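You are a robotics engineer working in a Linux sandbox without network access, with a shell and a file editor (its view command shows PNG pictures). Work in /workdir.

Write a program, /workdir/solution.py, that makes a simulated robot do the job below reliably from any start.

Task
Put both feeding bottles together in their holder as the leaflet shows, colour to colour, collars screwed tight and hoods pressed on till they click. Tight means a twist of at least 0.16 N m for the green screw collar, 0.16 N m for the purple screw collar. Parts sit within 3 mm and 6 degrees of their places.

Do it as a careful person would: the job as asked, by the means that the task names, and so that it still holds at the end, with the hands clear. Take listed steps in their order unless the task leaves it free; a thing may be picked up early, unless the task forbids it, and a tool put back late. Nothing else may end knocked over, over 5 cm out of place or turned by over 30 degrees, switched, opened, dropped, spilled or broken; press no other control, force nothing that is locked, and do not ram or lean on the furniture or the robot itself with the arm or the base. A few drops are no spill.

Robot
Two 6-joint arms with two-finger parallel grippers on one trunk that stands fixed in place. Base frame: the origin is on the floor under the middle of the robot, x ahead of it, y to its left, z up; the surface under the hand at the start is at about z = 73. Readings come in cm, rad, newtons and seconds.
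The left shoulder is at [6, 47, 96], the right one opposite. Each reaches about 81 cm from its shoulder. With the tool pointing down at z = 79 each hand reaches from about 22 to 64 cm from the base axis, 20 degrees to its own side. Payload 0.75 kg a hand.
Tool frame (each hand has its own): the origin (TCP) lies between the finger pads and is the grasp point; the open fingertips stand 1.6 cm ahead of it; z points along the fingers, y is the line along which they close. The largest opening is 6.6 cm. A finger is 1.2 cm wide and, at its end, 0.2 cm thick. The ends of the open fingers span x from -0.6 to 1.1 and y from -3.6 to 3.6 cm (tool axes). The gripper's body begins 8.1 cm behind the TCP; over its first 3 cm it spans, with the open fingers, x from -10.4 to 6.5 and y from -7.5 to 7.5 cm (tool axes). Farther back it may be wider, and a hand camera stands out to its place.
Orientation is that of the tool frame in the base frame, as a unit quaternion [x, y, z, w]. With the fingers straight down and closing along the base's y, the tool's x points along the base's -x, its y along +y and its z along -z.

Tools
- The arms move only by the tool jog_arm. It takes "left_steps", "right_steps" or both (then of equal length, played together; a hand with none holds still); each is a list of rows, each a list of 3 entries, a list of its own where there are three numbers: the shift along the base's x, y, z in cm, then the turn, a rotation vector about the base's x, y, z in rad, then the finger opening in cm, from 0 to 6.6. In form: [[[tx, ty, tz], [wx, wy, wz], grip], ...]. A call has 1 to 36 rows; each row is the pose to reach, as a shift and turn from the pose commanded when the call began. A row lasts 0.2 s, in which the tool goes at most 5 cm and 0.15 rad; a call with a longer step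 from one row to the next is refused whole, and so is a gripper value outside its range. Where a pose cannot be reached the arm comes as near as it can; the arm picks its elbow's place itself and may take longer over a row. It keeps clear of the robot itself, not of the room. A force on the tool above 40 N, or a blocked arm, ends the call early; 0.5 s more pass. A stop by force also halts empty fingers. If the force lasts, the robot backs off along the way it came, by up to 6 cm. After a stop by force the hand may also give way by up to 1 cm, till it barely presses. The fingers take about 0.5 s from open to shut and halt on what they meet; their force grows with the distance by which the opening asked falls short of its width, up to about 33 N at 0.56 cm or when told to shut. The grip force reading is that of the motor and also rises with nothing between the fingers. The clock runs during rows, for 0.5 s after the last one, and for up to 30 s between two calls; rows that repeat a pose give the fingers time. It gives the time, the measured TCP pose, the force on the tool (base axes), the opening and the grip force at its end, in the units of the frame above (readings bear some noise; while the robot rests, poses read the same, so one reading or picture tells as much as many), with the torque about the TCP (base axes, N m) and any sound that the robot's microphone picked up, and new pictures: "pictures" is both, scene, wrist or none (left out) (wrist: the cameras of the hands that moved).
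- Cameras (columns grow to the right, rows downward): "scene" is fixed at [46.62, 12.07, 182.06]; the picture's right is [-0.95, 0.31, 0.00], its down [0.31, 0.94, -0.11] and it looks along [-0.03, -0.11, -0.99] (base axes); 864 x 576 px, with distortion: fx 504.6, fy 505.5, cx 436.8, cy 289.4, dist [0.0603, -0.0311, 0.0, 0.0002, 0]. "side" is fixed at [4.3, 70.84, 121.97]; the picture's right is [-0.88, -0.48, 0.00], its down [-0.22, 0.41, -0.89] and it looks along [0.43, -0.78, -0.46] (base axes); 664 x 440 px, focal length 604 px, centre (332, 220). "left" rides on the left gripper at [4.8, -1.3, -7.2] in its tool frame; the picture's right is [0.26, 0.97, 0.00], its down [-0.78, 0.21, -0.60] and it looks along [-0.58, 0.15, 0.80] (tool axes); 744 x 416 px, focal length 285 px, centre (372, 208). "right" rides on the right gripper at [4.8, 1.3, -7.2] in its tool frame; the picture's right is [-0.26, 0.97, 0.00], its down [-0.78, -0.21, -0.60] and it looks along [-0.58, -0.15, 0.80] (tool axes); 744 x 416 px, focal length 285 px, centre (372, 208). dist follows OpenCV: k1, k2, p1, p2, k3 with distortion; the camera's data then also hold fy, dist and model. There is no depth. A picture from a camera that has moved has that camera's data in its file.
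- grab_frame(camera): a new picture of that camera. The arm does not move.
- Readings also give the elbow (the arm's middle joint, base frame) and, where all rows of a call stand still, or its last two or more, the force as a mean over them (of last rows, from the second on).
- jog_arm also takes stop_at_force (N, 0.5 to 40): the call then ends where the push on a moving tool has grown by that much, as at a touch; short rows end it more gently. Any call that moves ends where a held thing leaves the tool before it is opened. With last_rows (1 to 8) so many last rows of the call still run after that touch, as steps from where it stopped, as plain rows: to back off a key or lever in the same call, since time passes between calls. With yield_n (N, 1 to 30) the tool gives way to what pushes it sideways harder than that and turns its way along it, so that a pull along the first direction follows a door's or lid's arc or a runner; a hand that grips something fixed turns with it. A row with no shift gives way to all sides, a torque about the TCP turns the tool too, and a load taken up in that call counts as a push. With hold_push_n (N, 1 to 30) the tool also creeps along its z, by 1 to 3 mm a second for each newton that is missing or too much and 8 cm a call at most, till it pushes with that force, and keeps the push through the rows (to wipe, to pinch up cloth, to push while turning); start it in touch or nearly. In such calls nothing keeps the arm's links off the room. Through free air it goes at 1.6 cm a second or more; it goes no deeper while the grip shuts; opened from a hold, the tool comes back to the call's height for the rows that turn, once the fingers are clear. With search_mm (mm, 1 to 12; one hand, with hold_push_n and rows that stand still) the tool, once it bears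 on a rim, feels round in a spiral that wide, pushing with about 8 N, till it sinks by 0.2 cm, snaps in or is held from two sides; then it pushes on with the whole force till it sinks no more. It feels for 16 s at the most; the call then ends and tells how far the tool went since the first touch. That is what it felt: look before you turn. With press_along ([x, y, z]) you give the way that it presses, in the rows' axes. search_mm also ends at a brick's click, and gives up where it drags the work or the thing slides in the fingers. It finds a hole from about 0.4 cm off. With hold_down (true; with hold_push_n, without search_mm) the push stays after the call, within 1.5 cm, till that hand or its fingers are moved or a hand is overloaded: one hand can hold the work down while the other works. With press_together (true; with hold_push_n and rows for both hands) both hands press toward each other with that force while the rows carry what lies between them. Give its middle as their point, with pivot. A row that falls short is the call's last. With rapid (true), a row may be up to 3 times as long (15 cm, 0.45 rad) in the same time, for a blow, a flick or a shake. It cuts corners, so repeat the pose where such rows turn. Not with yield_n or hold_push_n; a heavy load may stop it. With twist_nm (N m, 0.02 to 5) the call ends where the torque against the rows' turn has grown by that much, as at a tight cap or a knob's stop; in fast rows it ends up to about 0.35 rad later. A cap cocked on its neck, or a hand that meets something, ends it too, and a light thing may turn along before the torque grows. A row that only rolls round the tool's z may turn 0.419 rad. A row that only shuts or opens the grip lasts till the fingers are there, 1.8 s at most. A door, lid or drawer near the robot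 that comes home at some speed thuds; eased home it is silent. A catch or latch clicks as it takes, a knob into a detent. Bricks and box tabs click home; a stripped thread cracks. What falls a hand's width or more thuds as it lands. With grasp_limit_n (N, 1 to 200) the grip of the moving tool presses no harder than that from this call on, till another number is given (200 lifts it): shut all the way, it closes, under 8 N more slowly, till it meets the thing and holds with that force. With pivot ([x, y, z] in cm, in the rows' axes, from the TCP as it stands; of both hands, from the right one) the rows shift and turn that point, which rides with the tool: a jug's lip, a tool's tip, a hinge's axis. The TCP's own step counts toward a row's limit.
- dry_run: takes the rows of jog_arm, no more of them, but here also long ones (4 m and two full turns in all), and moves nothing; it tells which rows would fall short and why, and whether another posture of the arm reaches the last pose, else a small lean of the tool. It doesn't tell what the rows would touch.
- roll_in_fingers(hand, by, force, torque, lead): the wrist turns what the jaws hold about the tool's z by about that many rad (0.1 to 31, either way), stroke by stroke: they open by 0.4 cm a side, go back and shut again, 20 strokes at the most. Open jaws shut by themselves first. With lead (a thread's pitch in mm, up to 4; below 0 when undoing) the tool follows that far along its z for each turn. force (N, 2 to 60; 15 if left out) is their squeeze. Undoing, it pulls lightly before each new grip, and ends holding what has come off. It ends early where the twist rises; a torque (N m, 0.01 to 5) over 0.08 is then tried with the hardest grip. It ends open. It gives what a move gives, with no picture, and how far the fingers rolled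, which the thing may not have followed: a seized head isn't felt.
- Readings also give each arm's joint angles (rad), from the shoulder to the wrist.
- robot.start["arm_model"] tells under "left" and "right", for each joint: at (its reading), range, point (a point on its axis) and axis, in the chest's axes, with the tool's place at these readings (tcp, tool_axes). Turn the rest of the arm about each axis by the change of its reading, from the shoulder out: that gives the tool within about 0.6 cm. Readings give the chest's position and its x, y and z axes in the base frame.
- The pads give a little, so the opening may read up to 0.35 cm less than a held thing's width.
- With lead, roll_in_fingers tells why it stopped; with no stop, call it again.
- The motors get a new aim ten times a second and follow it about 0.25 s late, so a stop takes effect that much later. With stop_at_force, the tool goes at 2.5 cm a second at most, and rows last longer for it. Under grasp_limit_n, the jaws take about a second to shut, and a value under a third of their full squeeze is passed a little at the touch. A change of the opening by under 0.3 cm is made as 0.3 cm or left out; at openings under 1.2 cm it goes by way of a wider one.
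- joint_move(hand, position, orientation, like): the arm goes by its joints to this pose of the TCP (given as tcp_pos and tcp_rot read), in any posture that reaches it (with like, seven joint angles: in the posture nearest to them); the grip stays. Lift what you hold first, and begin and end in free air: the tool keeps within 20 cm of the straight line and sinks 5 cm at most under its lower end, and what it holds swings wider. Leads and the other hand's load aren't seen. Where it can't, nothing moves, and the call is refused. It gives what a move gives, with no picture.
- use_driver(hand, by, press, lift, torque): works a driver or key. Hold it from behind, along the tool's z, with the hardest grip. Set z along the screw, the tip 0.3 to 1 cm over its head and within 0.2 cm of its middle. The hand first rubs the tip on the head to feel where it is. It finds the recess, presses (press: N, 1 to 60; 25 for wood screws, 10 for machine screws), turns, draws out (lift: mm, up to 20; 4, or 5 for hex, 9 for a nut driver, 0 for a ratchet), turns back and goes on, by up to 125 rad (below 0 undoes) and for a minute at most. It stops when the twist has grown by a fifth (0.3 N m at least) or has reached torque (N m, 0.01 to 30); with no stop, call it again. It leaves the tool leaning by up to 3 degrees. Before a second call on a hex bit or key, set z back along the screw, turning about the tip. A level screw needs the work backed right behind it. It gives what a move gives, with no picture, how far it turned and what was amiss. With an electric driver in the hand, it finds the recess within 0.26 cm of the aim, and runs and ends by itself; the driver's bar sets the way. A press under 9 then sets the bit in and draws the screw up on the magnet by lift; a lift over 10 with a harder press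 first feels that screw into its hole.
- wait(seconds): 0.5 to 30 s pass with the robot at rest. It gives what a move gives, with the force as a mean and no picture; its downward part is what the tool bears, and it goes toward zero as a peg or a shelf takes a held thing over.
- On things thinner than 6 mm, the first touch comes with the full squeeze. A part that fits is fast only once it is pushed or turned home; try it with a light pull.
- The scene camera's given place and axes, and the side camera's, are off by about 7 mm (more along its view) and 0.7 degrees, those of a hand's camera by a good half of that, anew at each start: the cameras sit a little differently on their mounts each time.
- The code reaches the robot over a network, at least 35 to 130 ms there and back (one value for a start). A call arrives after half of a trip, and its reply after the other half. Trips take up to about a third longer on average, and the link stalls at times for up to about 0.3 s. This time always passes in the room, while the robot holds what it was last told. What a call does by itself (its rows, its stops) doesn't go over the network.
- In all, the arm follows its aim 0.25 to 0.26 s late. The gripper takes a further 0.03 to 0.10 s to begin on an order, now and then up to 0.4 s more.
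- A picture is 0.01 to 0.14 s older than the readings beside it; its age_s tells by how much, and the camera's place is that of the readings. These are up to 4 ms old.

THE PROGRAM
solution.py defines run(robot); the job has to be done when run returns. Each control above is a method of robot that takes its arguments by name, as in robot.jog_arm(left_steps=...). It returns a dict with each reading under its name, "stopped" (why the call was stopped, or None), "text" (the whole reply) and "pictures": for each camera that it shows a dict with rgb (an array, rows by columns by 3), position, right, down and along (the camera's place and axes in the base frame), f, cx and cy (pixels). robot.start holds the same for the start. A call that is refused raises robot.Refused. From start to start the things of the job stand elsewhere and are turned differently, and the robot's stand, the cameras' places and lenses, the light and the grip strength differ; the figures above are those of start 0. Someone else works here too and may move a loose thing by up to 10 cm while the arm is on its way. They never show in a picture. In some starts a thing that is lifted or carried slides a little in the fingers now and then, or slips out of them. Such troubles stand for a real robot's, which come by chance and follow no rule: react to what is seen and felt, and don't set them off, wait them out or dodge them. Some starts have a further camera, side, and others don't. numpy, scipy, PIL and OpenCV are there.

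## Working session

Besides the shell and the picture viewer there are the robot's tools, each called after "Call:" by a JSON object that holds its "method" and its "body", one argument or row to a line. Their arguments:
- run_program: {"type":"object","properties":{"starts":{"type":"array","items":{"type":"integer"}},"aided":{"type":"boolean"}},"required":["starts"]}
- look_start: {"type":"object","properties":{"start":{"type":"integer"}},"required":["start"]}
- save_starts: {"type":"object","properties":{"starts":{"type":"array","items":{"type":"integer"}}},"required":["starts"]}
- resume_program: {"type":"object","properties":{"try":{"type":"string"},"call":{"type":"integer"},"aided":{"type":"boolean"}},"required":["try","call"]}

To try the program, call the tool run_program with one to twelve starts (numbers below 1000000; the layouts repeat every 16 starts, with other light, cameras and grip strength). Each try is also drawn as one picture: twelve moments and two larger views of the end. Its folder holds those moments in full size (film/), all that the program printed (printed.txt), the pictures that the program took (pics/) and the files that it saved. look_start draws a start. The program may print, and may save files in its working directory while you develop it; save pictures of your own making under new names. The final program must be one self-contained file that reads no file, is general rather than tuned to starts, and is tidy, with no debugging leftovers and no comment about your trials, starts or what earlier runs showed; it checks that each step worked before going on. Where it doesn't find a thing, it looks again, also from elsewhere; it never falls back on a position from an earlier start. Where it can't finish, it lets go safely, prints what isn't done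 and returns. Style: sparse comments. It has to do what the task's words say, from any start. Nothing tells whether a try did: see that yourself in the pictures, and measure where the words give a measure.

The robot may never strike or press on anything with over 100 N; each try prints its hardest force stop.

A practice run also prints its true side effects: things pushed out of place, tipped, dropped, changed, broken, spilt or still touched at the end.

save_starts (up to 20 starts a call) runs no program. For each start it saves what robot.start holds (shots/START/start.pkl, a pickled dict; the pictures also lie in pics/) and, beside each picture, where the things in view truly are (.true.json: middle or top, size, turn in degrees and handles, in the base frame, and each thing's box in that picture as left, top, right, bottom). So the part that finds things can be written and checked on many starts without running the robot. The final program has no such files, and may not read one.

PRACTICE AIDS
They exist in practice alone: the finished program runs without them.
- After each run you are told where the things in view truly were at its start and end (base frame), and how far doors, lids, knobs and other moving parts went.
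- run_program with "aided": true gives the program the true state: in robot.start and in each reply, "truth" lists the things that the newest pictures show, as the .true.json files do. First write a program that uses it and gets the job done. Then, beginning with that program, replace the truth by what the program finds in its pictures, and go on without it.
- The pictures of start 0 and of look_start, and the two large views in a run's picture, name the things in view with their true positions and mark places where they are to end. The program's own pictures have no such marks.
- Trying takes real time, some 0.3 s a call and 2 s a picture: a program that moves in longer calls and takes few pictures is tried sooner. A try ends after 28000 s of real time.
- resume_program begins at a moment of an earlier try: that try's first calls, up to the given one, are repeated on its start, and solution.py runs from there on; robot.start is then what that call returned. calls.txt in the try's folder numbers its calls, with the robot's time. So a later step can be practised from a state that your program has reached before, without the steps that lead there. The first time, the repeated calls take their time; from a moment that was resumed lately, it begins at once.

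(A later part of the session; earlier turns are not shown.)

```bash
cd /workdir; cat src/3_vision.py src/4_arm.py
```

```text
# ---------------------------------------------------------------- pictures

HUES = {'blue': (-0.5, 0.27), 'purple': (0.2, 0.4)}
WOOD = np.float32([0.26, -0.3])
CELL = 0.5
PLAN = np.stack(np.meshgrid(np.arange(15, 110, CELL), np.arange(-85, 85, CELL), [0], indexing='ij'), -1)[:, :, 0]

Outline = namedtuple('Outline', 'points pixels normals roles colours margins faint share')
Fit = namedtuple('Fit', 'T twist weight pull score share')


def ramp(values, low, high):
    return np.clip((values - low) / (high - low), 0, 1).astype(np.float32)


def camera_pose(picture):
    axes = np.array([picture[name] for name in ('right', 'down', 'along')]).T
    return pose(Rotation.from_matrix(axes).as_matrix(), picture['position'])


class View:
    """A picture with a map for each colour. Colours are judged against the table's wood."""

    def __init__(self, picture, balances, learn):
        rgb = picture['rgb']
        self.focal = np.array([picture['f'], picture.get('fy', picture['f'])])
        self.centre = np.array([picture['cx'], picture['cy']]) - 0.5
        self.size = np.array(rgb.shape[1::-1])
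        if picture.get('dist') is not None:
            K = np.r_[np.c_[np.diag(self.focal), self.centre], [Z]]
            maps = cv2.initUndistortRectifyMap(K, np.array(picture['dist'], float), None, K, rgb.shape[1::-1], cv2.CV_32FC1)
            rgb = cv2.remap(rgb, *maps, cv2.INTER_CUBIC, borderMode=cv2.BORDER_REPLICATE)
        self.T = camera_pose(picture)
        self.image = cv2.GaussianBlur(rgb.astype(np.float32), (0, 0), 0.6)
        logs = np.log(cv2.GaussianBlur(self.image, (0, 0), 0.7) + 6)
        chroma, light = logs[..., ::2] - logs[..., 1:2], self.image.max(2)
        if learn or not balances:
            brown = (chroma[..., 0] > 0.12) & (chroma[..., 1] < -0.1) & (light > 50)
            brown &= chroma.sum(2) > np.percentile(chroma.sum(2)[brown], 80) - 0.07
            balances.append([*np.median(chroma[brown], 0), np.median(light[brown])])
        *wood, level = np.median(balances, 0)
        self.image /= level
        chroma, self.light = chroma + WOOD - np.float32(wood), light / level
        strength, self.yellow = norm(chroma), -chroma.sum(2)
        warm = ramp(chroma[..., 0], 0.05, 0.13) * ramp(self.light, 0.35, 0.5)
        self.maps = {'white': ramp(strength, 0.28, 0.14) * ramp(self.light, 0.55, 0.75),
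                     'wood': ramp(chroma @ WOOD, 0.09, 0.13) * warm,
                     'bamboo': ramp(self.yellow, 0.07, 0.13) * warm,
                     'amber': ramp(self.yellow, 0.05, 0.28) ** 2 * warm}
        self.maps['green'] = (ramp(chroma @ np.float32([-1, -0.45]), 0.07, 0.24) * ramp(chroma[..., 1], 0.05, -0.05)
                              * ramp(self.light, 0.15, 0.3))
        for name, hue in HUES.items():
            hue = np.float32(hue)
            match = (chroma @ hue - 0.8 * abs(chroma @ (hue[::-1] * [1, -1]))) / (hue @ hue)
            self.maps[name] = ramp(match, 0.1, 0.4) * ramp(self.light, 0.15, 0.3)
        dark = cv2.morphologyEx(np.uint8((self.light < 0.55) & (strength < 0.2) | (self.light < 0.12)), cv2.MORPH_OPEN,
                                np.ones((3, 3)))
        labels = cv2.connectedComponents(dark)[1]
        border = np.unique(np.r_[labels[2], labels[-3], labels[:, 2], labels[:, -3]])
        self.robot = cv2.dilate(np.float32(np.isin(labels, border[border > 0])), np.ones((5, 5)))

    def project(self, points):
        local = (points - self.T[:3, 3]) @ self.T[:3, :3]
        return local[..., :2] / np.maximum(local[..., 2:], 0.1) * self.focal + self.centre

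    def inside(self, pixels):
        return ((pixels > 3) & (pixels < self.size - 4)).all(-1)

    def from_above(self, image, height):
        pixels = self.project(PLAN + height * Z)
        return self.sample(image, pixels) * self.inside(pixels)

    def covered(self, things):
        mask = np.zeros_like(self.light)
        for thing in things:
            for piece in thing.pieces:
                points = apply(thing.T @ piece.offset, piece.shape.skin())
                points = points[(points - self.T[:3, 3]) @ self.T[:3, 2] > 2]
                if len(points) > 2:
                    cv2.fillConvexPoly(mask, cv2.convexHull(np.int32(self.project(points).round())), 1)
        return cv2.dilate(mask, np.ones((3, 3)))

    def scale(self, point):
        return self.focal[0] / max((point - self.T[:3, 3]) @ self.T[:3, 2], 1)

    def gradient(self, points, normals, centre):
        """How far points move along normals in the picture for a twist about the centre."""
        local = (points - self.T[:3, 3]) @ self.T[:3, :3]
        flat = normals * self.focal / local[:, 2:]
        g = np.c_[flat, -(flat * local[:, :2]).sum(1) / local[:, 2]] @ self.T[:3, :3].T
        return np.c_[g, np.cross(points - centre, g)]

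    @staticmethod
    def sample(image, pixels):
        return cv2.remap(image, np.float32(pixels), None, cv2.INTER_LINEAR, borderMode=cv2.BORDER_REPLICATE)

    def outline(self, thing, T, others, fingers=True):
        eye, parts, total = self.T[:3, 3], [], 1e-6
        solids = [(piece.shape, at @ piece.offset) for owner, at in [(thing, T)] + [(o, o.T) for o in others]
                  for piece in owner.pieces]
        for index, piece in enumerate(thing.pieces):
            if piece.colour is None:
                continue
            M = solids[index][1]
            points, tangents, normals, roles = piece.shape.outline(apply(inverse(M), eye)[0])
            pixels, ahead, outside = self.project(apply(M, np.array([points, points + tangents, points + 0.01 * normals])))
            spacing = 6 if isinstance(piece.shape, Slab) else 2.5
            keep = np.diff(np.floor(np.cumsum(np.minimum(norm(ahead - pixels) / spacing, 1))), prepend=0) > 0
            total += keep.sum()
            keep &= self.inside(pixels)
            if fingers and keep.any():
                keep &= self.sample(self.robot, pixels[None])[0] < 0.5
            points, normals = apply(M, points), unit((ahead - pixels)[:, ::-1] * [1, -1])
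            normals *= np.sign((normals * (outside - pixels)).sum(1))[:, None]
            rays = unit(eye - points)
            for other, (shape, at) in enumerate(solids):
                middle = apply(at, Z * shape.high / 2)[0]
                near = keep & (norm(np.cross(middle - points, rays)) < shape.radius + shape.high / 2)
                if other != index and near.any():
                    keep[near] = ~shape.blocks(apply(inverse(at), points[near]), rays[near] @ at[:3, :3], 0.1)
            colours = np.where((roles != BAND) & (piece.shape is SHAPES['bottle']), 'white', piece.colour)
            margins = np.full(len(points), max(1.5, 0.09 * piece.shape.radius * self.scale(M[:3, 3])))
            faint = np.full(len(points), piece.shape in (SHAPES['teat'], SHAPES['hood']))
            parts.append([a[keep] for a in (points, pixels, normals, roles, colours, margins, faint)])
        columns = [np.concatenate(column) for column in zip(*parts)]
        return Outline(*columns, len(columns[0]) / total)

    def coloured(self, outline, pixels):
        values = np.zeros(pixels.shape[:2], np.float32)
        for colour in set(outline.colours):
            rows = outline.colours == colour
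            values[rows] = self.sample(self.maps[colour], pixels[rows])
        return values

    def edges(self, outline, reach):
        """For each outline point, the offset to the best edge within reach and that edge's clearness."""
        offsets = np.arange(-reach - 1, reach + 2)
        lines = outline.pixels[:, None] + np.arange(-reach - 3, reach + 4)[:, None] * outline.normals[:, None]
        across = outline.normals[:, None, ::-1] * [1, -1]
        shades = sum(self.sample(self.image, lines + k * across) for k in (-1, 0, 1)) / 3
        colour = self.coloured(outline, lines)
        within, beyond = colour[:, :-4], colour[:, 4:]
        gate = np.where(outline.roles[:, None] == INNER, 0.6 * np.maximum(within, beyond), np.maximum(within - beyond, 0))
        response = norm(shades[:, 3:-1] - shades[:, 1:-3])
        amber = outline.colours == 'amber'
        response[amber] += 0.3 * np.maximum(colour[amber, 1:-3] - colour[amber, 3:-1], 0)
        gate[outline.faint] = 2 * np.maximum(gate, 0.4 * within)[outline.faint]
        response *= gate * (1 - self.sample(self.robot, lines[:, 2:-2]))
        best = (np.sqrt(response) * np.exp(-0.5 * (offsets / reach) ** 2))[:, 1:-1].argmax(1) + 1
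        a, b, c = (response[np.arange(len(best)), best + k] for k in (-1, 0, 1))
        offset = offsets[best] + np.clip(0.5 * (a - c) / np.minimum(a - 2 * b + c, -1e-6), -0.5, 0.5)
        return offset, ramp(b, 0.02, 0.13) * (b >= np.maximum(a, c))

    def slide(self, outline, spread):
        """The shift of the whole outline that best parts its colour from the surroundings, and how well."""
        reach = np.minimum(3 * np.sqrt(np.diag(spread)) + 1, 120)
        shifts = np.stack(grid(*(np.linspace(-r, r, 2 * int(min(r / 1.5, 20)) + 1) if r > 1.5 else [0] for r in reach)), 1)
        rows = np.flatnonzero(outline.roles != INNER)
        if not len(rows):
            return np.zeros(2), 0
        few = Outline(*(column[rows[::len(rows) // 60 + 1]] for column in outline[:-1]), 1)
        within, beyond = (self.coloured(few, (few.pixels + side * few.margins[:, None] * few.normals)[:, None] + shifts)
                          for side in (-1, 1))
        far = (shifts @ np.linalg.inv(spread + np.eye(2)) * shifts).sum(1)
        contrast = (within - beyond).mean(0) - 0.008 * far
        return shifts[contrast.argmax()], contrast.max()

    def marks(self, thing, T):
        """From -1 to 1: whether the marks show that tell a part from its look-alikes."""
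        if thing.kind == 'bottle':
            outline = self.outline(thing, T, [])
            bands = outline.roles == BAND
            steps = np.array([-0.35, 0.5])[:, None, None] * self.scale(thing.centre(T)) * outline.normals[bands]
            band, beside = self.sample(self.yellow, outline.pixels[bands] + steps).mean(1) if bands.any() else (0, 0)
            return np.clip(8 * (band - beside), -1, 1) * (1 if thing.colour == 'green' else -1)
        if thing.kind not in ('teat', 'collar', 'hood'):
            return 0
        middle = self.project(apply(T, np.c_[0.7 * np.cos(AROUND), 0.7 * np.sin(AROUND), np.full(64, 2.2)]))[None]
        if thing.kind == 'teat':
            return np.clip(4 * self.sample(self.maps['amber'], middle).mean() - 2, -1, 1)
        hole = ramp(self.sample(self.light, middle), 0.5, 0.3).mean()
        return 2 * hole - 1 if thing.kind == 'collar' else 1 - 2 * hole

    def merit(self, thing, fit):
        return fit.score * fit.share ** 0.2 + 0.2 * self.marks(thing, fit.T) - 0.05 * round(tilt_of(fit.T))

    def fit(self, thing, start, doubt, others, rounds=7):
        """Fit a thing's outline, from a pose with the covariance doubt. None where too little of it shows."""
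        centre, twist = thing.centre(start), np.zeros(6)
        scale, outline = self.scale(centre), self.outline(thing, start, others, fingers=False)
        if len(outline.points) < 12:
            return None
        J = self.gradient(np.tile(outline.points.mean(0), (2, 1)), np.eye(2), centre)
        spread = J @ doubt @ J.T
        gain = doubt @ J.T @ np.linalg.inv(spread + np.eye(2))
        if spread.trace() > 8:
            twist = gain @ self.slide(outline, spread)[0]
        rest, J = doubt - gain @ J @ doubt, self.gradient(outline.points, outline.normals, centre)
        widest = np.clip(3 + 2 * np.sqrt((J @ rest * J).sum(1).mean()), 3, 20)
        for reach in np.round(np.geomspace(widest, 2, rounds)).astype(int):
            T = thing.moved(start, twist)
            outline = self.outline(thing, T, others)
            if len(outline.points) < 12:
                return None
            offset, clear = self.edges(outline, reach)
            weights = 0.5 * clear / (1 + (offset / (0.4 * reach)) ** 2) * np.where(outline.roles == INNER, 0.5, 1)
            J = self.gradient(outline.points, outline.normals, thing.centre(T))
            weight = (J.T * weights) @ J
            pull = (J.T * weights) @ offset + weight @ twist
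            twist = np.linalg.solve(np.eye(6) + doubt @ weight, doubt @ pull)
        score = np.mean(clear * np.exp(-0.5 * (offset / (0.7 + 0.025 * scale)) ** 2))
        return Fit(thing.moved(start, twist), twist, weight, pull, score, outline.share)


# ---------------------------------------------------------------- arms

UPPER_ARM, FOREARM, HAND = np.array([5.955, 0, 30]), 30.0, 19.97
REACH = 59.5
LOW = np.array([-1.9, -1.3, 0.3, -1.7, 0.35, -2.9])
HIGH = np.array([1.9, 1.15, 2.8, 1.7, 2.1, 2.9])
STIFFNESS = np.array([200, 200, 200, 150, 150, 20.0])
ARM_DOUBT = np.array([.015, .01, .01, .04, .04, .04, .4, .4, .5, .007, .007, .007, .4, .3, .5, .005, .005, .005])


class Arm:
    """One arm. Its unknowns are six joint offsets, the pose of its foot and that of its camera."""

    def __init__(self, robot, name):
        self.robot, self.name = robot, name
        self.side = 1 if name == 'left' else -1
        self.shoulder = np.array([6, 47 * self.side, 96.0])
        self.signs = np.array([-1, 1, 1, -1, 1, -1]) if name == 'left' else np.ones(6)
        self.errors = np.zeros(18)
        self.home = np.array([0, -0.65, 2.2, 0, 1.5, 0])
        self.opening, self.synced, self.heard = 6.6, False, ''
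        self.held = self.grip = self.grasp = self.view = None
        # Friction acts as play: command minus reading = centre + direction * half width.
        self.play = np.array([[0, 4], [-12, 12], [0, 10], [0, 5], [0, 4], [0, 4]]) * 1e-3
        self.play_doubt = np.array([np.diag([1e-4, (0.4 * w) ** 2]) for w in self.play[:, 1]])
        self.read(robot.start)
        self.command, self.anchor = self.q, self.q
        self.mount = inverse(self.forward(self.q)) @ camera_pose(robot.start['pictures'][name])

    def read(self, reply):
        self.q = np.delete(reply[self.name + '_joint angles'], 2) * self.signs
        self.refine(pose(Rotation.from_quat(reply[self.name + '_tcp_rot']).as_matrix(), reply[self.name + '_tcp_pos']), 1e-3)
        self.width = reply[self.name + '_width']
        self.force = np.array(reply[self.name + '_force'])
        self.moment = np.array(reply[self.name + '_moment'])
        self.heard += ' '.join(line for line in reply['text'].splitlines() if line.startswith('heard'))

    def refine(self, T, angle_noise):
        """Poses are read more finely than joint angles."""
        noise = np.repeat([0.01, angle_noise], 3)
        J, miss = self.jacobian(self.q) / noise[:, None], difference(T, self.forward(self.q)) / noise
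        self.q = self.q + np.linalg.solve(J.T @ J + np.eye(6) / 0.001 ** 2, J.T @ miss)

    def frames(self, q):
        R = [turn(2, q[..., 0])]
        for j, axis in enumerate((1, 1, 2, 1, 2), 1):
            R.append(R[-1] @ turn(axis, q[..., j]))
        elbow = self.shoulder + R[1] @ UPPER_ARM
        return R, elbow, elbow + FOREARM * R[2][..., 2]

    def forward(self, q):
        R, _, wrist = self.frames(q)
        return pose(R[5], wrist + HAND * R[5][..., 2])

    def jacobian(self, q):
        R, elbow, wrist = self.frames(q)
        axes = np.array([r[:, k] for r, k in zip(R, (2, 1, 1, 2, 1, 2))])
        pivots = np.array([self.shoulder, self.shoulder, elbow, wrist, wrist, wrist])
        return np.c_[np.cross(axes, wrist + HAND * R[5][:, 2] - pivots), axes].T

    def foot(self, errors):
        return shift(self.shoulder) @ from_twist(errors[..., 6:12]) @ shift(-self.shoulder)

    def tool(self, q=None, errors=None):
        errors = self.errors if errors is None else errors
        return self.foot(errors) @ self.forward((self.q if q is None else q) + errors[..., :6])

    def camera(self, q, errors):
        return self.tool(q, errors) @ self.mount @ from_twist(errors[..., 12:])

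    def solve(self, T):
        """Joint readings that put the tool at T, and the room left to the limits (below 0: out of reach)."""
        T = inverse(self.foot(self.errors)) @ T
        R = T[..., :3, :3]
        wrist = T[..., :3, 3] - HAND * R[..., 2] - self.shoulder
        upper, crook = norm(UPPER_ARM), np.arctan2(UPPER_ARM[0], UPPER_ARM[2])
        d = np.clip(norm(wrist), 5, upper + FOREARM - 0.1)
        swing = np.arctan2(wrist[..., 1], wrist[..., 0])
        rise = np.arctan2(norm(wrist[..., :2]), wrist[..., 2]) - crook
        rise = rise - np.arccos((upper ** 2 + d ** 2 - FOREARM ** 2) / (2 * upper * d))
        bend = np.pi + crook - np.arccos((upper ** 2 + FOREARM ** 2 - d ** 2) / (2 * upper * FOREARM))
        M = np.swapaxes(turn(2, swing) @ turn(1, rise + bend), -1, -2) @ R
        q = np.stack([swing, rise, bend, np.arctan2(M[..., 1, 2], M[..., 0, 2]), np.arccos(np.clip(M[..., 2, 2], -1, 1)),
                      np.arctan2(M[..., 2, 1], -M[..., 2, 0])], -1) - self.errors[:6]
        return q, np.minimum(np.minimum(q - LOW, HIGH - q).min(-1), (REACH - norm(wrist)) / 10)

    def bearing(self, point):
        return np.arctan2(point[..., 1] - self.shoulder[1], point[..., 0] - self.shoulder[0])

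    def downward(self, point, roll=0.0, lean=0.0):
        return turn(2, self.bearing(point)) @ turn(1, -np.asarray(lean)) @ turn(2, roll) @ turn(1, np.pi)

    def sync(self):
        """Rows count from the commanded pose, which a stop leaves unknown; a joint move sets it anew."""
        T = self.forward(self.q)
        try:
            reply = self.robot.joint_move(hand=self.name, position=T[:3, 3].tolist(),
                                          orientation=Rotation.from_matrix(T[:3, :3]).as_quat().tolist(),
                                          like=np.insert(self.q * self.signs, 2, 0).tolist())
        except self.robot.Refused:
            return
        self.command, self.synced = self.q.copy(), not reply['stopped']
        self.play_doubt[:, 0, 0] += self.play[:, 1] ** 2
        self.read(reply)

    def send(self, commands, **options):
        path = [self.command]
        for command in commands:
            stride = to_twist(inverse(self.forward(path[-1])) @ self.forward(command))
            count = int(max(norm(stride[:3]) / 4.5, max(norm(stride[3:]), abs(command - path[-1])[5]) / 0.135)) + 1
            path += list(np.linspace(path[-1], command, count + 1)[1:])
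        for first in range(1, len(path), 36):
            steps = difference(self.forward(np.array(path[first:first + 36])), self.forward(self.command))
            for before, step in zip(steps, steps[1:]):
                if norm(step[3:] - before[3:]) > np.pi:
                    step[3:] -= 2 * np.pi * unit(step[3:])
            rows = [[step[:3].tolist(), step[3:].tolist(), self.opening] for step in steps]
            reply = self.robot.jog_arm(**{self.name + '_steps': rows}, **options)
            self.read(reply)
            self.command = path[first:first + 36][-1]
            if reply['stopped']:
                self.command, self.synced = self.q + self.play[:, 0], 'now the measured one' in reply['stopped']
                self.play_doubt[:, 0, 0] += self.play[:, 1] ** 2
                raise Trouble(f"the {self.name} arm stopped: {reply['stopped']}")

    def drive(self, path, free=True):
        """Follow joint readings, leading each joint by its play; in free air the play is learnt."""
        q, start, command, way, commands = self.q, self.q, self.command, np.zeros(6), []
        for target in path:
            moves = abs(target - q) > 0.0012
            way = np.where(moves, np.sign(target - q), way)
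            command = np.where(moves, target + self.play[:, 0] + way * self.play[:, 1], command)
            q = np.where(moves, target, q)
            commands.append(command)
        self.send(commands + commands[-1:])
        self.play_doubt[:, 0, 0] += 0.0005 ** 2 + (0.01 * norm((q - start)[1:5])) ** 2
        for j in np.flatnonzero(way * free):
            h, P = np.array([1, way[j]]), self.play_doubt[j]
            gain = P @ h / (h @ P @ h + 0.002 ** 2)
            self.play[j] += gain * (self.command[j] - self.q[j] - h @ self.play[j])
            self.play_doubt[j] -= np.outer(gain, h @ P)

    def follow(self, corners, speed=3.5):
        """Run through joint postures with a soft start and end."""
        corners = np.array(corners)
        strides = to_twist(inverse(self.forward(corners[:-1])) @ self.forward(corners[1:]))
        effort = np.maximum(norm(strides[:, :3]) / speed, norm(strides[:, 3:]) / 0.11)
        effort = np.r_[0, np.cumsum(np.maximum(effort, abs(np.diff(corners, axis=0)).max(1) / 0.2) + 1e-6)]
        t = np.linspace(0, 1, int(effort[-1] * 1.2) + 2)[1:]
        t = (t - 0.5 * np.sin(2 * np.pi * t) / (2 * np.pi)) * effort[-1]
        self.drive(np.stack([np.interp(t, effort, column) for column in corners.T], 1))

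    def line(self, T, count):
        start, t = self.tool(), np.arange(1, count + 1)[:, None] / count
        R = rot(t * rotvec(T[:3, :3] @ start[:3, :3].T)) @ start[:3, :3]
        path, room = self.solve(pose(R, start[:3, 3] + t * (T[:3, 3] - start[:3, 3])))
        if room[-1] < -0.08 or abs(np.diff(np.r_[[self.q], path], axis=0)).max() > 1:
            raise Trouble(f'the {self.name} arm cannot reach')
        return path

    def move(self, T, speed=1.2, free=True):
        away = to_twist(inverse(self.tool()) @ T)
        self.drive(self.line(T, int(max(norm(away[:3]) / speed, norm(away[3:]) / 0.06)) + 1), free)

    def settle(self, T, point=np.zeros(3), tolerance=0.06):
        """Bring a point that rides with the tool to its place, stirring as few joints as will do."""
        weights = np.array([1, 1, 0.3, 4, 4, 1.5])
        subsets = (np.arange(1, 64)[:, None] >> np.arange(6) & 1).astype(bool)
        for _ in range(8):
            now, J = self.tool(), self.jacobian(self.q + self.errors[:6])
            miss = np.r_[(apply(T, point) - apply(now, point))[0], rotvec(T[:3, :3] @ now[:3, :3].T)]
            if norm(miss[:2]) < tolerance and abs(miss[2]) < 0.15 and norm(miss[3:]) < 0.02:
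                return
            J[:3] += np.cross(J[3:].T, now[:3, :3] @ point).T
            A = (J * weights[:, None]) * subsets[:, None]
            steps = np.linalg.solve(A.transpose(0, 2, 1) @ A + 0.5 * np.eye(6), (miss * weights @ A)[..., None])
            cost = (((A @ steps)[..., 0] - miss * weights) ** 2).sum(1) + (A ** 2).sum((1, 2)) * 0.0015 ** 2
            cost += 1e3 * (subsets & (abs(steps[..., 0]) < 0.0013)).any(1)
            if cost.min() > 1e3:
                return
            self.drive([self.q + steps[cost.argmin(), :, 0]])

    def press(self, force):
        """Change the downward push to about this force, without pushing sideways."""
        change = np.clip(force - self.force[2], -25, 10)
        self.send([self.command - self.jacobian(self.q + self.errors[:6])[2] * change / 100 / STIFFNESS] * 2)

    def roll(self, angle, pivot, **options):
        """Turn about a line along the fingers, keeping up the present push."""
        turns = pose(turn(2, np.linspace(0, angle, int(abs(angle) / 0.134) + 2)))
        path = np.unwrap(self.solve(self.tool() @ shift(pivot) @ turns @ shift(-pivot))[0], axis=0)
        self.send(self.command + path[1:] - path[0], **options)

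    def reload(self, heavy):
        """A load that is taken up or set down shifts the play."""
        self.play_doubt[1:5, 0, 0] += (0.01 if heavy else 0.001) ** 2

    def jaws(self, opening, force=200):
        self.opening = opening
        self.send([self.command] * 4, grasp_limit_n=force)
```

```bash
cd /workdir; cat src/5_world.py src/6_plan.py
```

```text
# ---------------------------------------------------------------- the world

SETS = ('green', 'purple')
ORDER = ('bottle', 'vent', 'teat', 'collar', 'hood')
PLAIN_FIRST = ('holder', 'board', 'leaflet', 'bottle', 'vent', 'collar', 'hood', 'teat')
SCENE_DOUBT = [0.6, 0.6, 1.2, 0.012, 0.012, 0.012]
SHAKE = [0.025, 0.025, 0.025, 0.001, 0.001, 0.001]
NUDGE = np.array([0.3, 0.3, 0, 0, 0, 0])
EPS = 1e-5


def motion(poses, point):
    """The twists about a point that lead from the first pose to each of the slightly changed others."""
    D = poses[1:] @ inverse(poses[0])
    return np.c_[apply(D, point)[:, 0] - point, rotvec(D[:, :3, :3])].T / EPS


def nudged(x):
    return x + EPS * np.eye(len(x) + 1, len(x), -1)


class World:
    """What is known of arms, cameras and things, with one covariance over all their errors."""

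    def __init__(self, robot):
        self.robot, self.balances = robot, {}
        self.arms = [Arm(robot, 'left'), Arm(robot, 'right')]
        self.leaflet = Thing('leaflet', 'white', [Piece(SHAPES['card'], 'white', CARD),
                                                  Piece(SHAPES['prop'], None, shift(9.65 * X))])
        self.holder = Thing('holder', 'white', [Piece(SHAPES['plate'], 'white', pose())] +
                            [Piece(SHAPES['ring'], colour, shift(place)) for colour, place in RINGS.items()])
        self.boards = [Thing('board', 'bamboo') for _ in SETS]
        self.parts = {(kind, colour): Thing(kind, {'vent': 'blue', 'teat': 'amber'}.get(kind, colour))
                      for kind in ORDER for colour in SETS}
        self.things = [self.leaflet, self.holder, *self.boards, *self.parts.values()]
        self.arms[0].slot, self.arms[1].slot, self.scene_slot, self.shake_slot = (
            slice(0, 18), slice(18, 36), slice(36, 42), slice(42, 48))
        for i, thing in enumerate(self.things):
            thing.slot = slice(48 + 6 * i, 54 + 6 * i)
        self.P = np.diag(np.r_[ARM_DOUBT, ARM_DOUBT, SCENE_DOUBT, np.zeros(6 + 6 * len(self.things))] ** 2)
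        self.scene_errors, self.shake, self.table, self.mounted = np.zeros(6), np.zeros(6), None, []

    def known(self, *but):
        return [thing for thing in self.things if thing.T is not None and thing not in but]

    def forget(self, slot, doubt):
        self.P[slot], self.P[:, slot] = 0, 0
        self.P[slot, slot] = np.diag(np.square(doubt))

    def loosen(self, thing, doubt):
        self.P[thing.slot, thing.slot] += np.diag(np.square(doubt))

    def update(self, G, weight, pull):
        PG = self.P @ G.T
        K = PG @ np.linalg.inv(np.eye(len(G)) + weight @ G @ PG)
        self.P -= K @ weight @ PG.T
        self.P = (self.P + self.P.T) / 2
        x = K @ pull
        for arm in self.arms:
            arm.errors = arm.errors + x[arm.slot]
        self.scene_errors, self.shake = self.scene_errors + x[self.scene_slot], self.shake + x[self.shake_slot]
        for thing in self.known():
            thing.T = thing.moved(thing.T, x[thing.slot])

    def carry(self, arm):
        """Move the held thing along with the tool."""
        if arm.held:
            errors, thing = nudged(arm.errors), arm.held
            D = arm.tool(arm.q, errors) @ inverse(arm.tool(arm.anchor, errors))
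            thing.T, F = D[0] @ thing.T, np.eye(len(self.P))
            F[thing.slot, thing.slot] = np.kron(np.eye(2), D[0, :3, :3])
            F[thing.slot, arm.slot] = motion(D, thing.centre())
            self.P = F @ self.P @ F.T
        arm.anchor = arm.q

    def let_slide(self, arm):
        """Allow for the held thing's sliding down or outward, and its pivoting between the pads."""
        slot, (_, across, along) = arm.held.slot, arm.tool()[:3, :3].T
        ways = np.array([np.r_[0.4 * Z, 0 * Z], np.r_[0.4 * along, 0 * Z], np.r_[0 * Z, 0.03 * across]])
        self.P[slot, slot] += ways.T @ ways
        self.loosen(arm.held, [0.03, 0.03, 0, 0.003, 0.003, 0.003])
        if arm.held.kind == 'teat':
            arm.held.squash(across, min(arm.width / (1.09 * arm.grip.width), 1))

    def picture(self, arm=None):
        name = arm.name if arm else 'scene'
        return self.open(self.robot.grab_frame(camera=name)['pictures'][name], arm)

    def open(self, picture, arm):
        view = View(picture, self.balances.setdefault(arm, []), not (arm and arm.held))
        view.arm, view.given, self.shake = arm, view.T, np.zeros(6)
        self.forget(self.shake_slot, SHAKE)
        if arm:
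            arm.refine(view.given @ inverse(arm.mount), 2e-4)
            self.carry(arm)
            arm.view = view
            if arm.held:
                self.let_slide(arm)
        self.aim(view)
        return view

    def aim(self, view):
        shake = from_twist(nudged(self.shake))
        if view.arm:
            view.slot, poses = view.arm.slot, view.arm.camera(view.arm.q, nudged(view.arm.errors))
        else:
            view.slot, poses = self.scene_slot, view.given @ from_twist(nudged(self.scene_errors))
        view.T, view.changes = poses[0] @ shake[0], ((view.slot, poses), (self.shake_slot, poses[0] @ shake))

    def link(self, view, thing):
        """How the errors move a thing against the camera, and the noise of a fit that no picture averages out."""
        G, ray = np.zeros((6, len(self.P))), thing.centre() - view.T[:3, 3]
        G[:, thing.slot] = np.eye(6)
        for slot, poses in view.changes:
            G[:, slot] = -motion(poses, thing.centre())
        pixel, size = 1 / view.scale(thing.centre()), thing.size
        noise = np.zeros((6, 6))
        noise[:3, :3] = (0.01 + 0.25 * pixel) ** 2 * np.eye(3) + np.outer(ray, ray) * ((0.012 + 0.25 * pixel) / size) ** 2
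        noise[3:, 3:] = ((0.025 + 0.5 * pixel) / size) ** 2 * np.eye(3)
        return G, noise

    def measure(self, view, thing, mark, slack=np.zeros(6)):
        """Fit a thing where it is expected and learn from it; slack allows for its having moved."""
        G, noise = self.link(view, thing)
        doubt = G @ self.P @ G.T + noise + np.diag(np.square(slack))
        fit = view.fit(thing, thing.T, doubt, self.known(thing))
        if fit is None or fit.share < 0.25:
            return None
        if fit.score < mark or fit.twist @ np.linalg.solve(doubt, fit.twist) > 18:
            return False
        self.loosen(thing, slack)
        damp = np.linalg.inv(np.eye(6) + fit.weight @ noise)
        self.update(G, damp @ fit.weight, damp @ fit.pull)
        self.aim(view)
        return True

    def observe(self, view, but=()):
        """Learn from all that the picture shows, the plainest things first. Returns what became of each."""
        order = sorted(self.known(*but), key=lambda thing: PLAIN_FIRST.index(thing.kind))
        seen = dict.fromkeys(order, False)
        for mark in (0.65, 0.5, 0.33):
            if mark > 0.4 or any(seen.values()):
                seen.update({thing: self.measure(view, thing, mark) for thing in order if seen[thing] is False})
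        return seen

    def map_table(self, view):
        wood = np.uint8(view.from_above(view.maps['wood'], TABLE) > 0.5)
        wood = cv2.morphologyEx(wood, cv2.MORPH_OPEN, np.ones((13, 13)))
        contours = cv2.findContours(wood, cv2.RETR_EXTERNAL, cv2.CHAIN_APPROX_SIMPLE)[0]
        contour = np.concatenate([c for c in contours if cv2.contourArea(c) >= 0.2 * max(map(cv2.contourArea, contours))])
        top = np.pad(cv2.fillConvexPoly(np.zeros_like(wood), cv2.convexHull(contour), 1)[1:-1, 1:-1], 1)
        self.table = cv2.distanceTransform(top, cv2.DIST_L2, 5) * CELL

    def inland(self, points):
        """How far points lie within the table's edge."""
        cells = np.clip((points - PLAN[0, 0])[..., :2] / CELL, 0, np.array(self.table.shape) - 1).astype(int)
        return self.table[cells[..., 0], cells[..., 1]]

    def ground(self, point):
        on_board = [board.distance(np.r_[point[:2], TABLE + 0.3][None]) < 0 for board in self.boards if board.T is not None]
        return TABLE + 0.8 * np.any(on_board)

    def seeds(self, view, thing):
        free = 1 - view.covered([other for other in self.known(thing) if other.kind != 'board' or thing.kind == 'board'])
        colours, height, radius = SEEDS[thing.kind]
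        eye = view.T[:3, 3]
        on_table = self.inland(eye + (PLAN - eye) * (eye[2] - TABLE) / max(eye[2] - TABLE - height, 1)) > 0
        plans = [view.from_above(view.maps[colour or thing.colour] * free, TABLE + height) * on_table for colour in colours]
        near, wide = ([cv2.GaussianBlur(plan, (0, 0), k * radius / CELL) for plan in plans] for k in (1, 2))
        density = np.min(np.subtract(near, wide), 0)
        density *= np.min([norm(PLAN[..., :2] - arm.shoulder[:2]) for arm in self.arms], 0) < (80 if thing.kind in RESTS else 110)
        peaks = np.argwhere((density == cv2.dilate(density, np.ones((9, 9)))) & (density > max(0.2 * density.max(), 0.02)))
        return [PLAN[i, j] for i, j in sorted(peaks, key=lambda peak: -density[tuple(peak)])[:5]]

    def candidates(self, view, thing, within=None):
        """Fits of a thing all over the picture, in each way that it can rest."""
        doubt, others = LOOSE.get(thing.kind, LOOSE['part']), self.known(thing)
        yaws = {'leaflet': range(-40, 41, 20), 'board': range(0, 180, 20)}.get(thing.kind, range(0, 360, 24))
        for seed in self.seeds(view, thing):
            if within and norm((seed - thing.centre())[:2]) > within:
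                continue
            ground = self.ground(seed) if thing.kind in RESTS else TABLE
            poses = [thing.resting(seed, np.radians(tilt), np.radians(yaw), ground) for tilt in RESTS.get(thing.kind, [0])
                     for yaw in (yaws if tilt % 180 or thing.kind not in RESTS else [0])]
            spread = np.eye(2) * (0.8 * doubt[0] * view.scale(thing.centre(poses[0]))) ** 2
            contrast = [view.slide(view.outline(thing, T, []), spread)[1] for T in poses]
            for k in {0, *np.argsort(contrast)[-3:]}:
                fit = view.fit(thing, poses[k], np.diag(doubt ** 2), others)
                if fit:
                    yield from (fit, view.fit(thing, fit.T, np.diag((doubt / 3) ** 2), others))
                if fit and k == 0 and thing.kind in ('teat', 'collar', 'hood'):
                    yield from (view.fit(thing, T, np.diag((doubt / 2) ** 2), others) for T in self.leaning(thing, fit.T))

    def leaning(self, thing, T):
        """The pose in which a part at about T would lean on a board's edge, if there is one."""
        ways = turn(2, AROUND[::4]) @ X
        downhill = -sum(self.ground(thing.centre(T) + thing.size * way) * way for way in ways)
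        return [thing.resting(thing.centre(T), 0.3, np.arctan2(downhill[1], downhill[0]), TABLE)] if norm(downhill) > 1 else []

    def possible(self, thing, T):
        """Whether a pose is over the table and not where another loose part lies."""
        rivals = [other for other in self.known(thing, *self.mounted) if other.kind in RESTS and thing.kind in RESTS]
        return (self.inland(T[:3, 3]) > (5 if thing is self.leaflet else -(thing.kind in RESTS))
                and all(norm(other.centre() - thing.centre(T)) > 3 for other in rivals))

    def adopt(self, view, thing, fits, mark):
        """Take the best of some fits as the thing's new pose, if it beats the mark."""
        fits = [fit for fit in fits if fit and fit.share > 0.3 and fit.score > 0.3 and self.possible(thing, fit.T)]
        merits = [view.merit(thing, fit) for fit in fits]
        if not fits or max(merits) < mark:
            return False
        before, thing.T = thing.T, fits[np.argmax(merits)].T
        self.forget(thing.slot, LOOSE.get(thing.kind, LOOSE['part']) * [3, 3, 1, 1, 1, 1])
        self.measure(view, thing, 0.3)
        for bottle in self.mounted if thing is self.holder else []:
            bottle.T = thing.T @ inverse(before) @ bottle.T
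            self.loosen(bottle, NUDGE)
        return True

    def search(self, view, thing):
        return self.adopt(view, thing, self.candidates(view, thing), 0.25)

    def inspect(self, view, thing, roam=True):
        """Make sure of one thing, which may have moved or been misjudged. Returns whether it was seen."""
        if thing in self.mounted:
            return self.measure(view, thing, 0.3) or self.measure(view, thing, 0.33, NUDGE)
        G, noise = self.link(view, thing)
        others, doubt = self.known(thing), LOOSE.get(thing.kind, LOOSE['part']) / 2
        near = view.fit(thing, thing.T, G @ self.P @ G.T + noise, others)
        mark = max(view.merit(thing, near) + 0.15, 0.35) if near else 0.35
        changes, held = np.zeros((1, 6)), any(thing is arm.held for arm in self.arms)
        if thing.kind in RESTS and mark < 0.85:
            changes = np.r_[changes, 0.3 * np.eye(6)[3:5], -0.3 * np.eye(6)[3:5]]
        if held and mark < 0.6:
            changes = np.r_[changes, np.outer(np.arange(-4, 0, 0.7), np.eye(6)[2])]
        fits = [view.fit(thing, thing.moved(thing.T, change), np.diag(doubt ** 2), others) for change in changes]
        if roam and not held and (not near or near.score < 0.55 or tilt_of(thing.T) > 0.5):
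            fits += self.candidates(view, thing, within=15)
        return (self.adopt(view, thing, fits, mark) or self.measure(view, thing, 0.33)
                or self.measure(view, thing, 0.33, doubt / 2))

    def level(self, thing, height):
        """Learn from a thing's standing flat at a known height."""
        G = np.zeros((3, len(self.P)))
        G[:, thing.slot] = np.eye(6)[2:5]
        weight = np.diag(1 / np.square([0.04, 0.004, 0.004]))
        self.update(G, weight, weight @ np.r_[height - thing.T[2, 3], np.cross(thing.T[:3, 2], Z)[:2]])

    def add_pegs(self, view):
        """Each board has a peg in one corner. Count one wherever the corner is not seen to be bare."""
        parts = self.known(*self.boards)
        doubtful = np.maximum(view.covered(parts), cv2.dilate(ramp(view.light, 0.6, 0.4), np.ones((3, 3))))
        for board in set(self.boards) & set(self.known()):
            board.pieces = board.pieces[:1]
            for corner in np.stack(grid([-6, 6], [-6, 6], [3.8]), 1):
                top = apply(board.T, corner)
                taken = any(part.distance(top - 2 * Z) < 0 for part in parts if part.kind != 'vent')
                if view.sample(doubtful, view.project(top)[None]) > 0.5 and not taken:
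                    board.pieces.append(Piece(SHAPES['peg'], None, shift(corner * [1, 1, 0])))


# ---------------------------------------------------------------- planning

# A grip: height of the fingertips on the part, width there, opening before it, force, range of lean, cost.
Grip = namedtuple('Grip', 'tip width opening force least most cost')
GRIPS = {
    'holder': [Grip(1.6, 4.65, 6.6, 200, 0, 20, 0)],
    'bottle': [Grip(6.3, 4.8, 6.6, 200, 0, 60, 0), Grip(4.6, 4.8, 6.6, 200, 30, 180, 0.3)],
    'vent': [Grip(7.8, 1.1, 4.8, 20, 0, 60, 0), Grip(7.8, 1.1, 2.4, 20, 0, 85, 2), Grip(4.0, 0.75, 2.0, 20, 55, 125, 5)],
    'teat': [Grip(0.55, 2.65, 5.0, 2, 0, 130, 0), Grip(0.55, 2.65, 3.6, 2, 0, 130, 2), Grip(2.4, 1.05, 2.2, 2, 0, 180, 8)],
    'collar': [Grip(0.35, 4.85, 6.6, 200, 0, 180, 0), Grip(0.75, 4.85, 5.8, 200, 0, 180, 2)],
    'hood': [Grip(0.4, 4.8, 6.6, 200, 0, 180, 0), Grip(0.7, 4.8, 5.8, 200, 0, 180, 2)],
}
# A seat: height of the part's foot over its base, of the narrow passage over the seat, and of free air.
Seat = namedtuple('Seat', 'height rim clear')
SEATS = {'bottle': Seat(1.1, 2.25, 4.5), 'vent': Seat(3.6, 0.7, 9), 'teat': Seat(11.1, 1.4, 3.5),
         'collar': Seat(10.05, 1.3, 6.8), 'hood': Seat(11.8, 0.6, 5.2), None: Seat(0, 0, 3)}
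PAD = np.array([0.3, 0, 0.85])
BACK = 7.0
SPINS = pose(turn(2, np.radians(np.arange(0, 360, 15))))
LEANS = np.array([*range(-175, -45, 10), *range(-45, 45, 5), *range(45, 180, 10)])
RAISES = np.array([[0, 0, 0, 0, 0, 0], [0, -0.1, 0, 0, 0.05, 0], [0, -0.22, 0, 0, 0.15, 0], [0, -0.45, 0.2, 0, 0.2, 0],
                   [0, -0.75, 0.45, 0, 0.2, 0]])

Plan = namedtuple('Plan', 'cost arm grip grasp goal')


def hand_points(opening):
    z, across, outer, side = grid([1.6, 0.5, -1, -3, -5.5], [-1, 1], [0, 1], [-1, 1])
    fingers = np.c_[0.3 + across * (0.55 + 0.24 * (1.6 - z)), side * (opening / 2 + outer * (0.25 + 0.4 * (1.6 - z))), z]
    boxes = [(np.linspace(-10.4, 6.5, 6), np.linspace(-7.5, 7.5, 5), [-8.1]), ([3.3, 6.3], [-2.8, 0, 2.8], [-6.5]),
             ([-13.5, 7], np.linspace(-7.5, 7.5, 4), [-11.5, -17])]
    return np.concatenate([fingers] + [np.stack(grid(*box), 1) for box in boxes])


def spins(kind):
    return SPINS if kind in RESTS else SPINS[:1]


@cache
def grasps(kind):
    """The ways to hold a thing: tool poses in its frame, in each turn about its axis, with grips and costs."""
    ways = []
    for grip in GRIPS[kind]:
        leans = np.radians(LEANS[(abs(LEANS) >= grip.least) & (abs(LEANS) <= grip.most)])
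        twists = ([0], [0]) if kind in RESTS else ([-np.pi / 2, np.pi / 2], np.linspace(-0.2, 0.2, 7))
        for lean, roll, cant in zip(*grid(leans, *twists)):
            height = grip.tip + max(0.75 * np.cos(lean) + 0.7 * abs(np.sin(lean)), 0.7)
            R = turn(2, roll) @ turn(1, np.pi + lean) @ turn(0, cant)
            ways.append((lift(height) @ pose(R) @ shift(-PAD), grip, grip.cost + 3 * lean ** 2 + 80 * cant ** 2))
    poses, grips, costs = zip(*ways)
    return spins(kind) @ np.array(poses)[:, None], grips, np.array(costs)


class Planner(World):
    """Chooses grasps, places and paths that are in reach and clear of everything known."""

    def clearance(self, points, but, floor=1):
        """The least gap of each set of points. Height over the table and boards counts floor times."""
        gaps = np.minimum(floor * (points[..., 2] - TABLE - 0.1), SHAPES['stand'].distance(points))
        for thing in self.known(*but):
            for shape, _, offset in thing.pieces:
                at = thing.T @ offset
                near = norm(points - at[:3, 3]) < shape.radius + shape.high + 4
                local = apply(inverse(at), points[near])
                over = floor * (local[:, 2] - 0.9) if shape is SHAPES['board'] else -np.inf
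                gaps[near] = np.minimum(gaps[near], np.maximum(shape.distance(local), over))
        return gaps.min(-1)

    def rate(self, arm, tools, opening, rise, but):
        """The cost of working at each tool pose, which is left backwards and upwards."""
        stations = np.array([tools @ shift(-BACK * Z), tools @ shift(-BACK / 2 * Z), tools, lift(rise) @ tools])
        q, room = arm.solve(stations)
        room, cost = room.min(0), np.full(tools.shape[:-2], np.inf)
        fine = room > 0.02
        if fine.any():
            gap = self.clearance(apply(stations[:, fine], hand_points(opening)), but, floor=8).min(0)
            q = q[0, fine]
            cost[fine] = (np.where(gap > 0.25, 2 * np.maximum(2 - gap, 0) ** 2, np.inf) + 0.05 / room[fine]
                          + 0.4 * q[:, 3] ** 2 + 0.03 * q[:, 5] ** 2 + 0.2 * np.minimum(norm(q - arm.q), 1.5))
        return cost

    def options(self, thing, T, base=None):
        """The cost of holding a thing that is at T, on a base or on the table, for each arm, grasp and turn."""
        poses, grips, _ = grasps(thing.kind)
        openings, rise = np.array([grip.opening for grip in grips]), SEATS[base and thing.kind].clear
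        costs = np.empty((2, *poses.shape[:2]))
        for opening in set(openings):
            rows = openings == opening
            costs[:, rows] = [self.rate(arm, T @ poses[rows], opening, rise, [thing, base]) for arm in self.arms]
        return costs

    def join(self, thing, start, end, goal):
        poses, grips, costs = grasps(thing.kind)
        total = costs + start.min(2) + end.min(2)
        arm, way = np.unravel_index(total.argmin(), total.shape)
        return Plan(total.min(), self.arms[arm], grips[way], poses[way, start[arm, way].argmin()], goal)

    def plan(self, thing, goals, base=None):
        """The best way to the first of some goals that can be reached; for a part, else to a rest on the way."""
        start, plans = self.options(thing, thing.T, base if base and base.distance(thing.centre()[None]) < 2 else None), []
        if not np.isfinite(start.min()):
            return None
        for goal in goals:
            end = self.options(thing, goal, base)
            direct = self.join(thing, start, end, goal)
            if np.isfinite(direct.cost):
                return direct
        for rest in self.rests(thing) if base else []:
            between = self.options(thing, rest)
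            first, second = self.join(thing, start, between, rest), self.join(thing, between, end, goal)
            plans.append(first._replace(cost=first.cost + min(second.cost, 100 + 10 * tilt_of(rest))))
            if sum(plan.cost < 100 for plan in plans) > 6:
                break
        return min((plan for plan in plans if np.isfinite(plan.cost)), key=lambda plan: plan.cost, default=None)

    def exposed(self, points):
        """How much too near points are to the table's edge for a thing that falls there."""
        return np.maximum(16 - self.inland(points), 0)

    def roomy(self, thing, poses, gap):
        """Which of these poses put a thing well on the table and apart from all others."""
        points = apply(poses, thing.skin())
        points[..., 2] = TABLE + 0.5
        return (self.inland(points).min(-1) > 4) & (self.clearance(points, [thing], floor=100) > gap)

    def rests(self, thing):
        """Poses at free places on the table: first those near the thing, then those that both arms reach."""
        spots = np.stack(grid(np.arange(30, 66, 2.0), np.arange(-70, 71, 2.0), [0]), 1)
        off = abs(np.array([norm((spots - arm.shoulder)[:, :2]) for arm in self.arms]) - 47)
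        cost = 0.15 * norm((spots - thing.centre())[:, :2]) + self.exposed(spots)
        cost[~self.roomy(thing, np.array([thing.resting(spot, 0, 0, TABLE) for spot in spots]), 4)] = np.inf
        for stretch in 4 * [off.min(0)] + 3 * [off.max(0)]:
            spot = spots[(cost + stretch).argmin()]
            cost[norm(spots - spot) < 9] = np.inf
            poses = np.array([thing.resting(spot, np.radians(tilt), yaw, TABLE) for tilt in RESTS[thing.kind][:2]
                              for yaw in (np.arange(10) * np.pi / 5 if tilt else [0])])
            yield from poses[self.roomy(thing, poses, 2)]

    def nearest(self, point):
        return min(self.arms, key=lambda arm: norm((point - arm.shoulder)[:2]))

    def holder_goals(self):
        """Places for the holder from which each arm reaches its ring, the best first. None where it may stay."""
        dx, dy, yaw = grid(np.arange(-24, 25, 1.5), np.arange(-24, 25, 1.5), np.radians(np.arange(-180, 180, 10)))
        poses = self.holder.moved(self.holder.T, np.c_[dx, dy, np.zeros((len(dx), 3)), yaw])
        rings = apply(poses, np.array(list(RINGS.values())))
        away = np.array([norm((rings - arm.shoulder)[..., :2]) for arm in self.arms])
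        own, change = away[[0, 1], :, [0, 1]].T, 0.06 * np.hypot(dx, dy) + 0.5 * abs(yaw)
        cost = (0.03 * np.maximum(own - 55, 0) ** 2 + 3 * np.maximum(away.min(0) - 56, 0)).sum(1) + change
        cost += 1.5 * (change > 0.01) + 0.15 * self.exposed(rings).sum(1)
        best = np.argsort(cost)[:6000]
        best = best[cost[best] < cost[change.argmin()]]
        return poses[best][self.roomy(self.holder, poses[best], 1.5)][:200:10]

    def route(self, arm, q):
        """Postures that lead to q, raised as far as is needed to keep hand and load clear."""
        self.carry(arm)
        points = hand_points(max(arm.width, arm.opening))
        if arm.held:
            points = np.r_[points, apply(inverse(arm.tool()) @ arm.held.T, arm.held.skin())]
        routes = []
        for first, second in zip(*grid(*[range(len(RAISES))] * 2)):
            corners = [arm.q, np.clip(arm.q + RAISES[first], LOW, HIGH + 0.2) if first else arm.q,
                       np.clip(q + RAISES[second], LOW, HIGH + 0.2), q]
            path = np.concatenate([np.linspace(a, b, 2 + int(abs(b - a)[:5].max() / 0.04 + abs(b - a)[5] / 0.2))
                                   for a, b in zip(corners, corners[1:])])
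            swept = apply(arm.tool(path), points)
            gaps, steps = self.clearance(swept, [arm.held]), norm(np.diff(swept, axis=0)).max(1)
            cost = (np.maximum(3.5 - gaps[1:], 0) ** 3 * steps).sum() + 0.3 * steps.sum()
            routes.append((gaps.min() < min(gaps[0], gaps[-1], 1) - 0.3, cost, path))
        blocked, _, path = min(routes, key=lambda route: route[:2])
        if blocked:
            raise Trouble(f'the {arm.name} arm has no free way')
        return path

    def overlook(self, arm, point, roll, lean=0.0):
        """A posture from which the hand camera sees a place on the table, or None."""
        R = arm.downward(point, roll, np.arange(lean, 1, 0.05))
        tools = pose(R, point - R @ (arm.mount[:3, 3] + [-9, 0, 28]))
        tools[:, 2, 3] = np.maximum(tools[:, 2, 3], 94)
        q, room = arm.solve(tools)
        fine = (room > 0) & (self.clearance(apply(tools, hand_points(6.6)), []) > 4)
        return q[fine.argmax()] if fine.any() else None

    def vantage(self, arm, thing, tool):
        """A posture near a tool pose from which the camera sees a thing aslant, past the fingers and their load."""
        view, load = arm.view, [arm.held] if arm.held else []
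        view.T = arm.camera(arm.q, arm.errors)
        offsets = np.stack(grid(np.arange(-9, 10, 3.0), np.arange(-9, 10, 3.0), [0, 2, 5]), 1)
        tools, points = shift(offsets) @ tool, hand_points(arm.width)
        if load:
            points = np.r_[points, apply(inverse(arm.tool()) @ arm.held.T, arm.held.skin())]
        q, room = arm.solve(tools)
        pixels = view.project(apply(arm.tool() @ inverse(tools) @ thing.T, thing.skin()))
        shown = view.inside(pixels) * (1 - view.sample(np.maximum(view.robot, view.covered(load)), pixels))
        slant = norm(unit((tools @ arm.mount)[:, :3, 3] - thing.centre())[:, :2])
        merit = shown.mean(1) + 0.5 * np.minimum(slant, 0.6) - 0.012 * norm(offsets)
        merit -= 0.02 * len(load) * self.exposed(tools[:, :3, 3])
        merit -= 10 * (room < 0.01) + 5 * np.maximum(1.5 - self.clearance(apply(tools, points), load), 0)
        return q[merit.argmax()]
```

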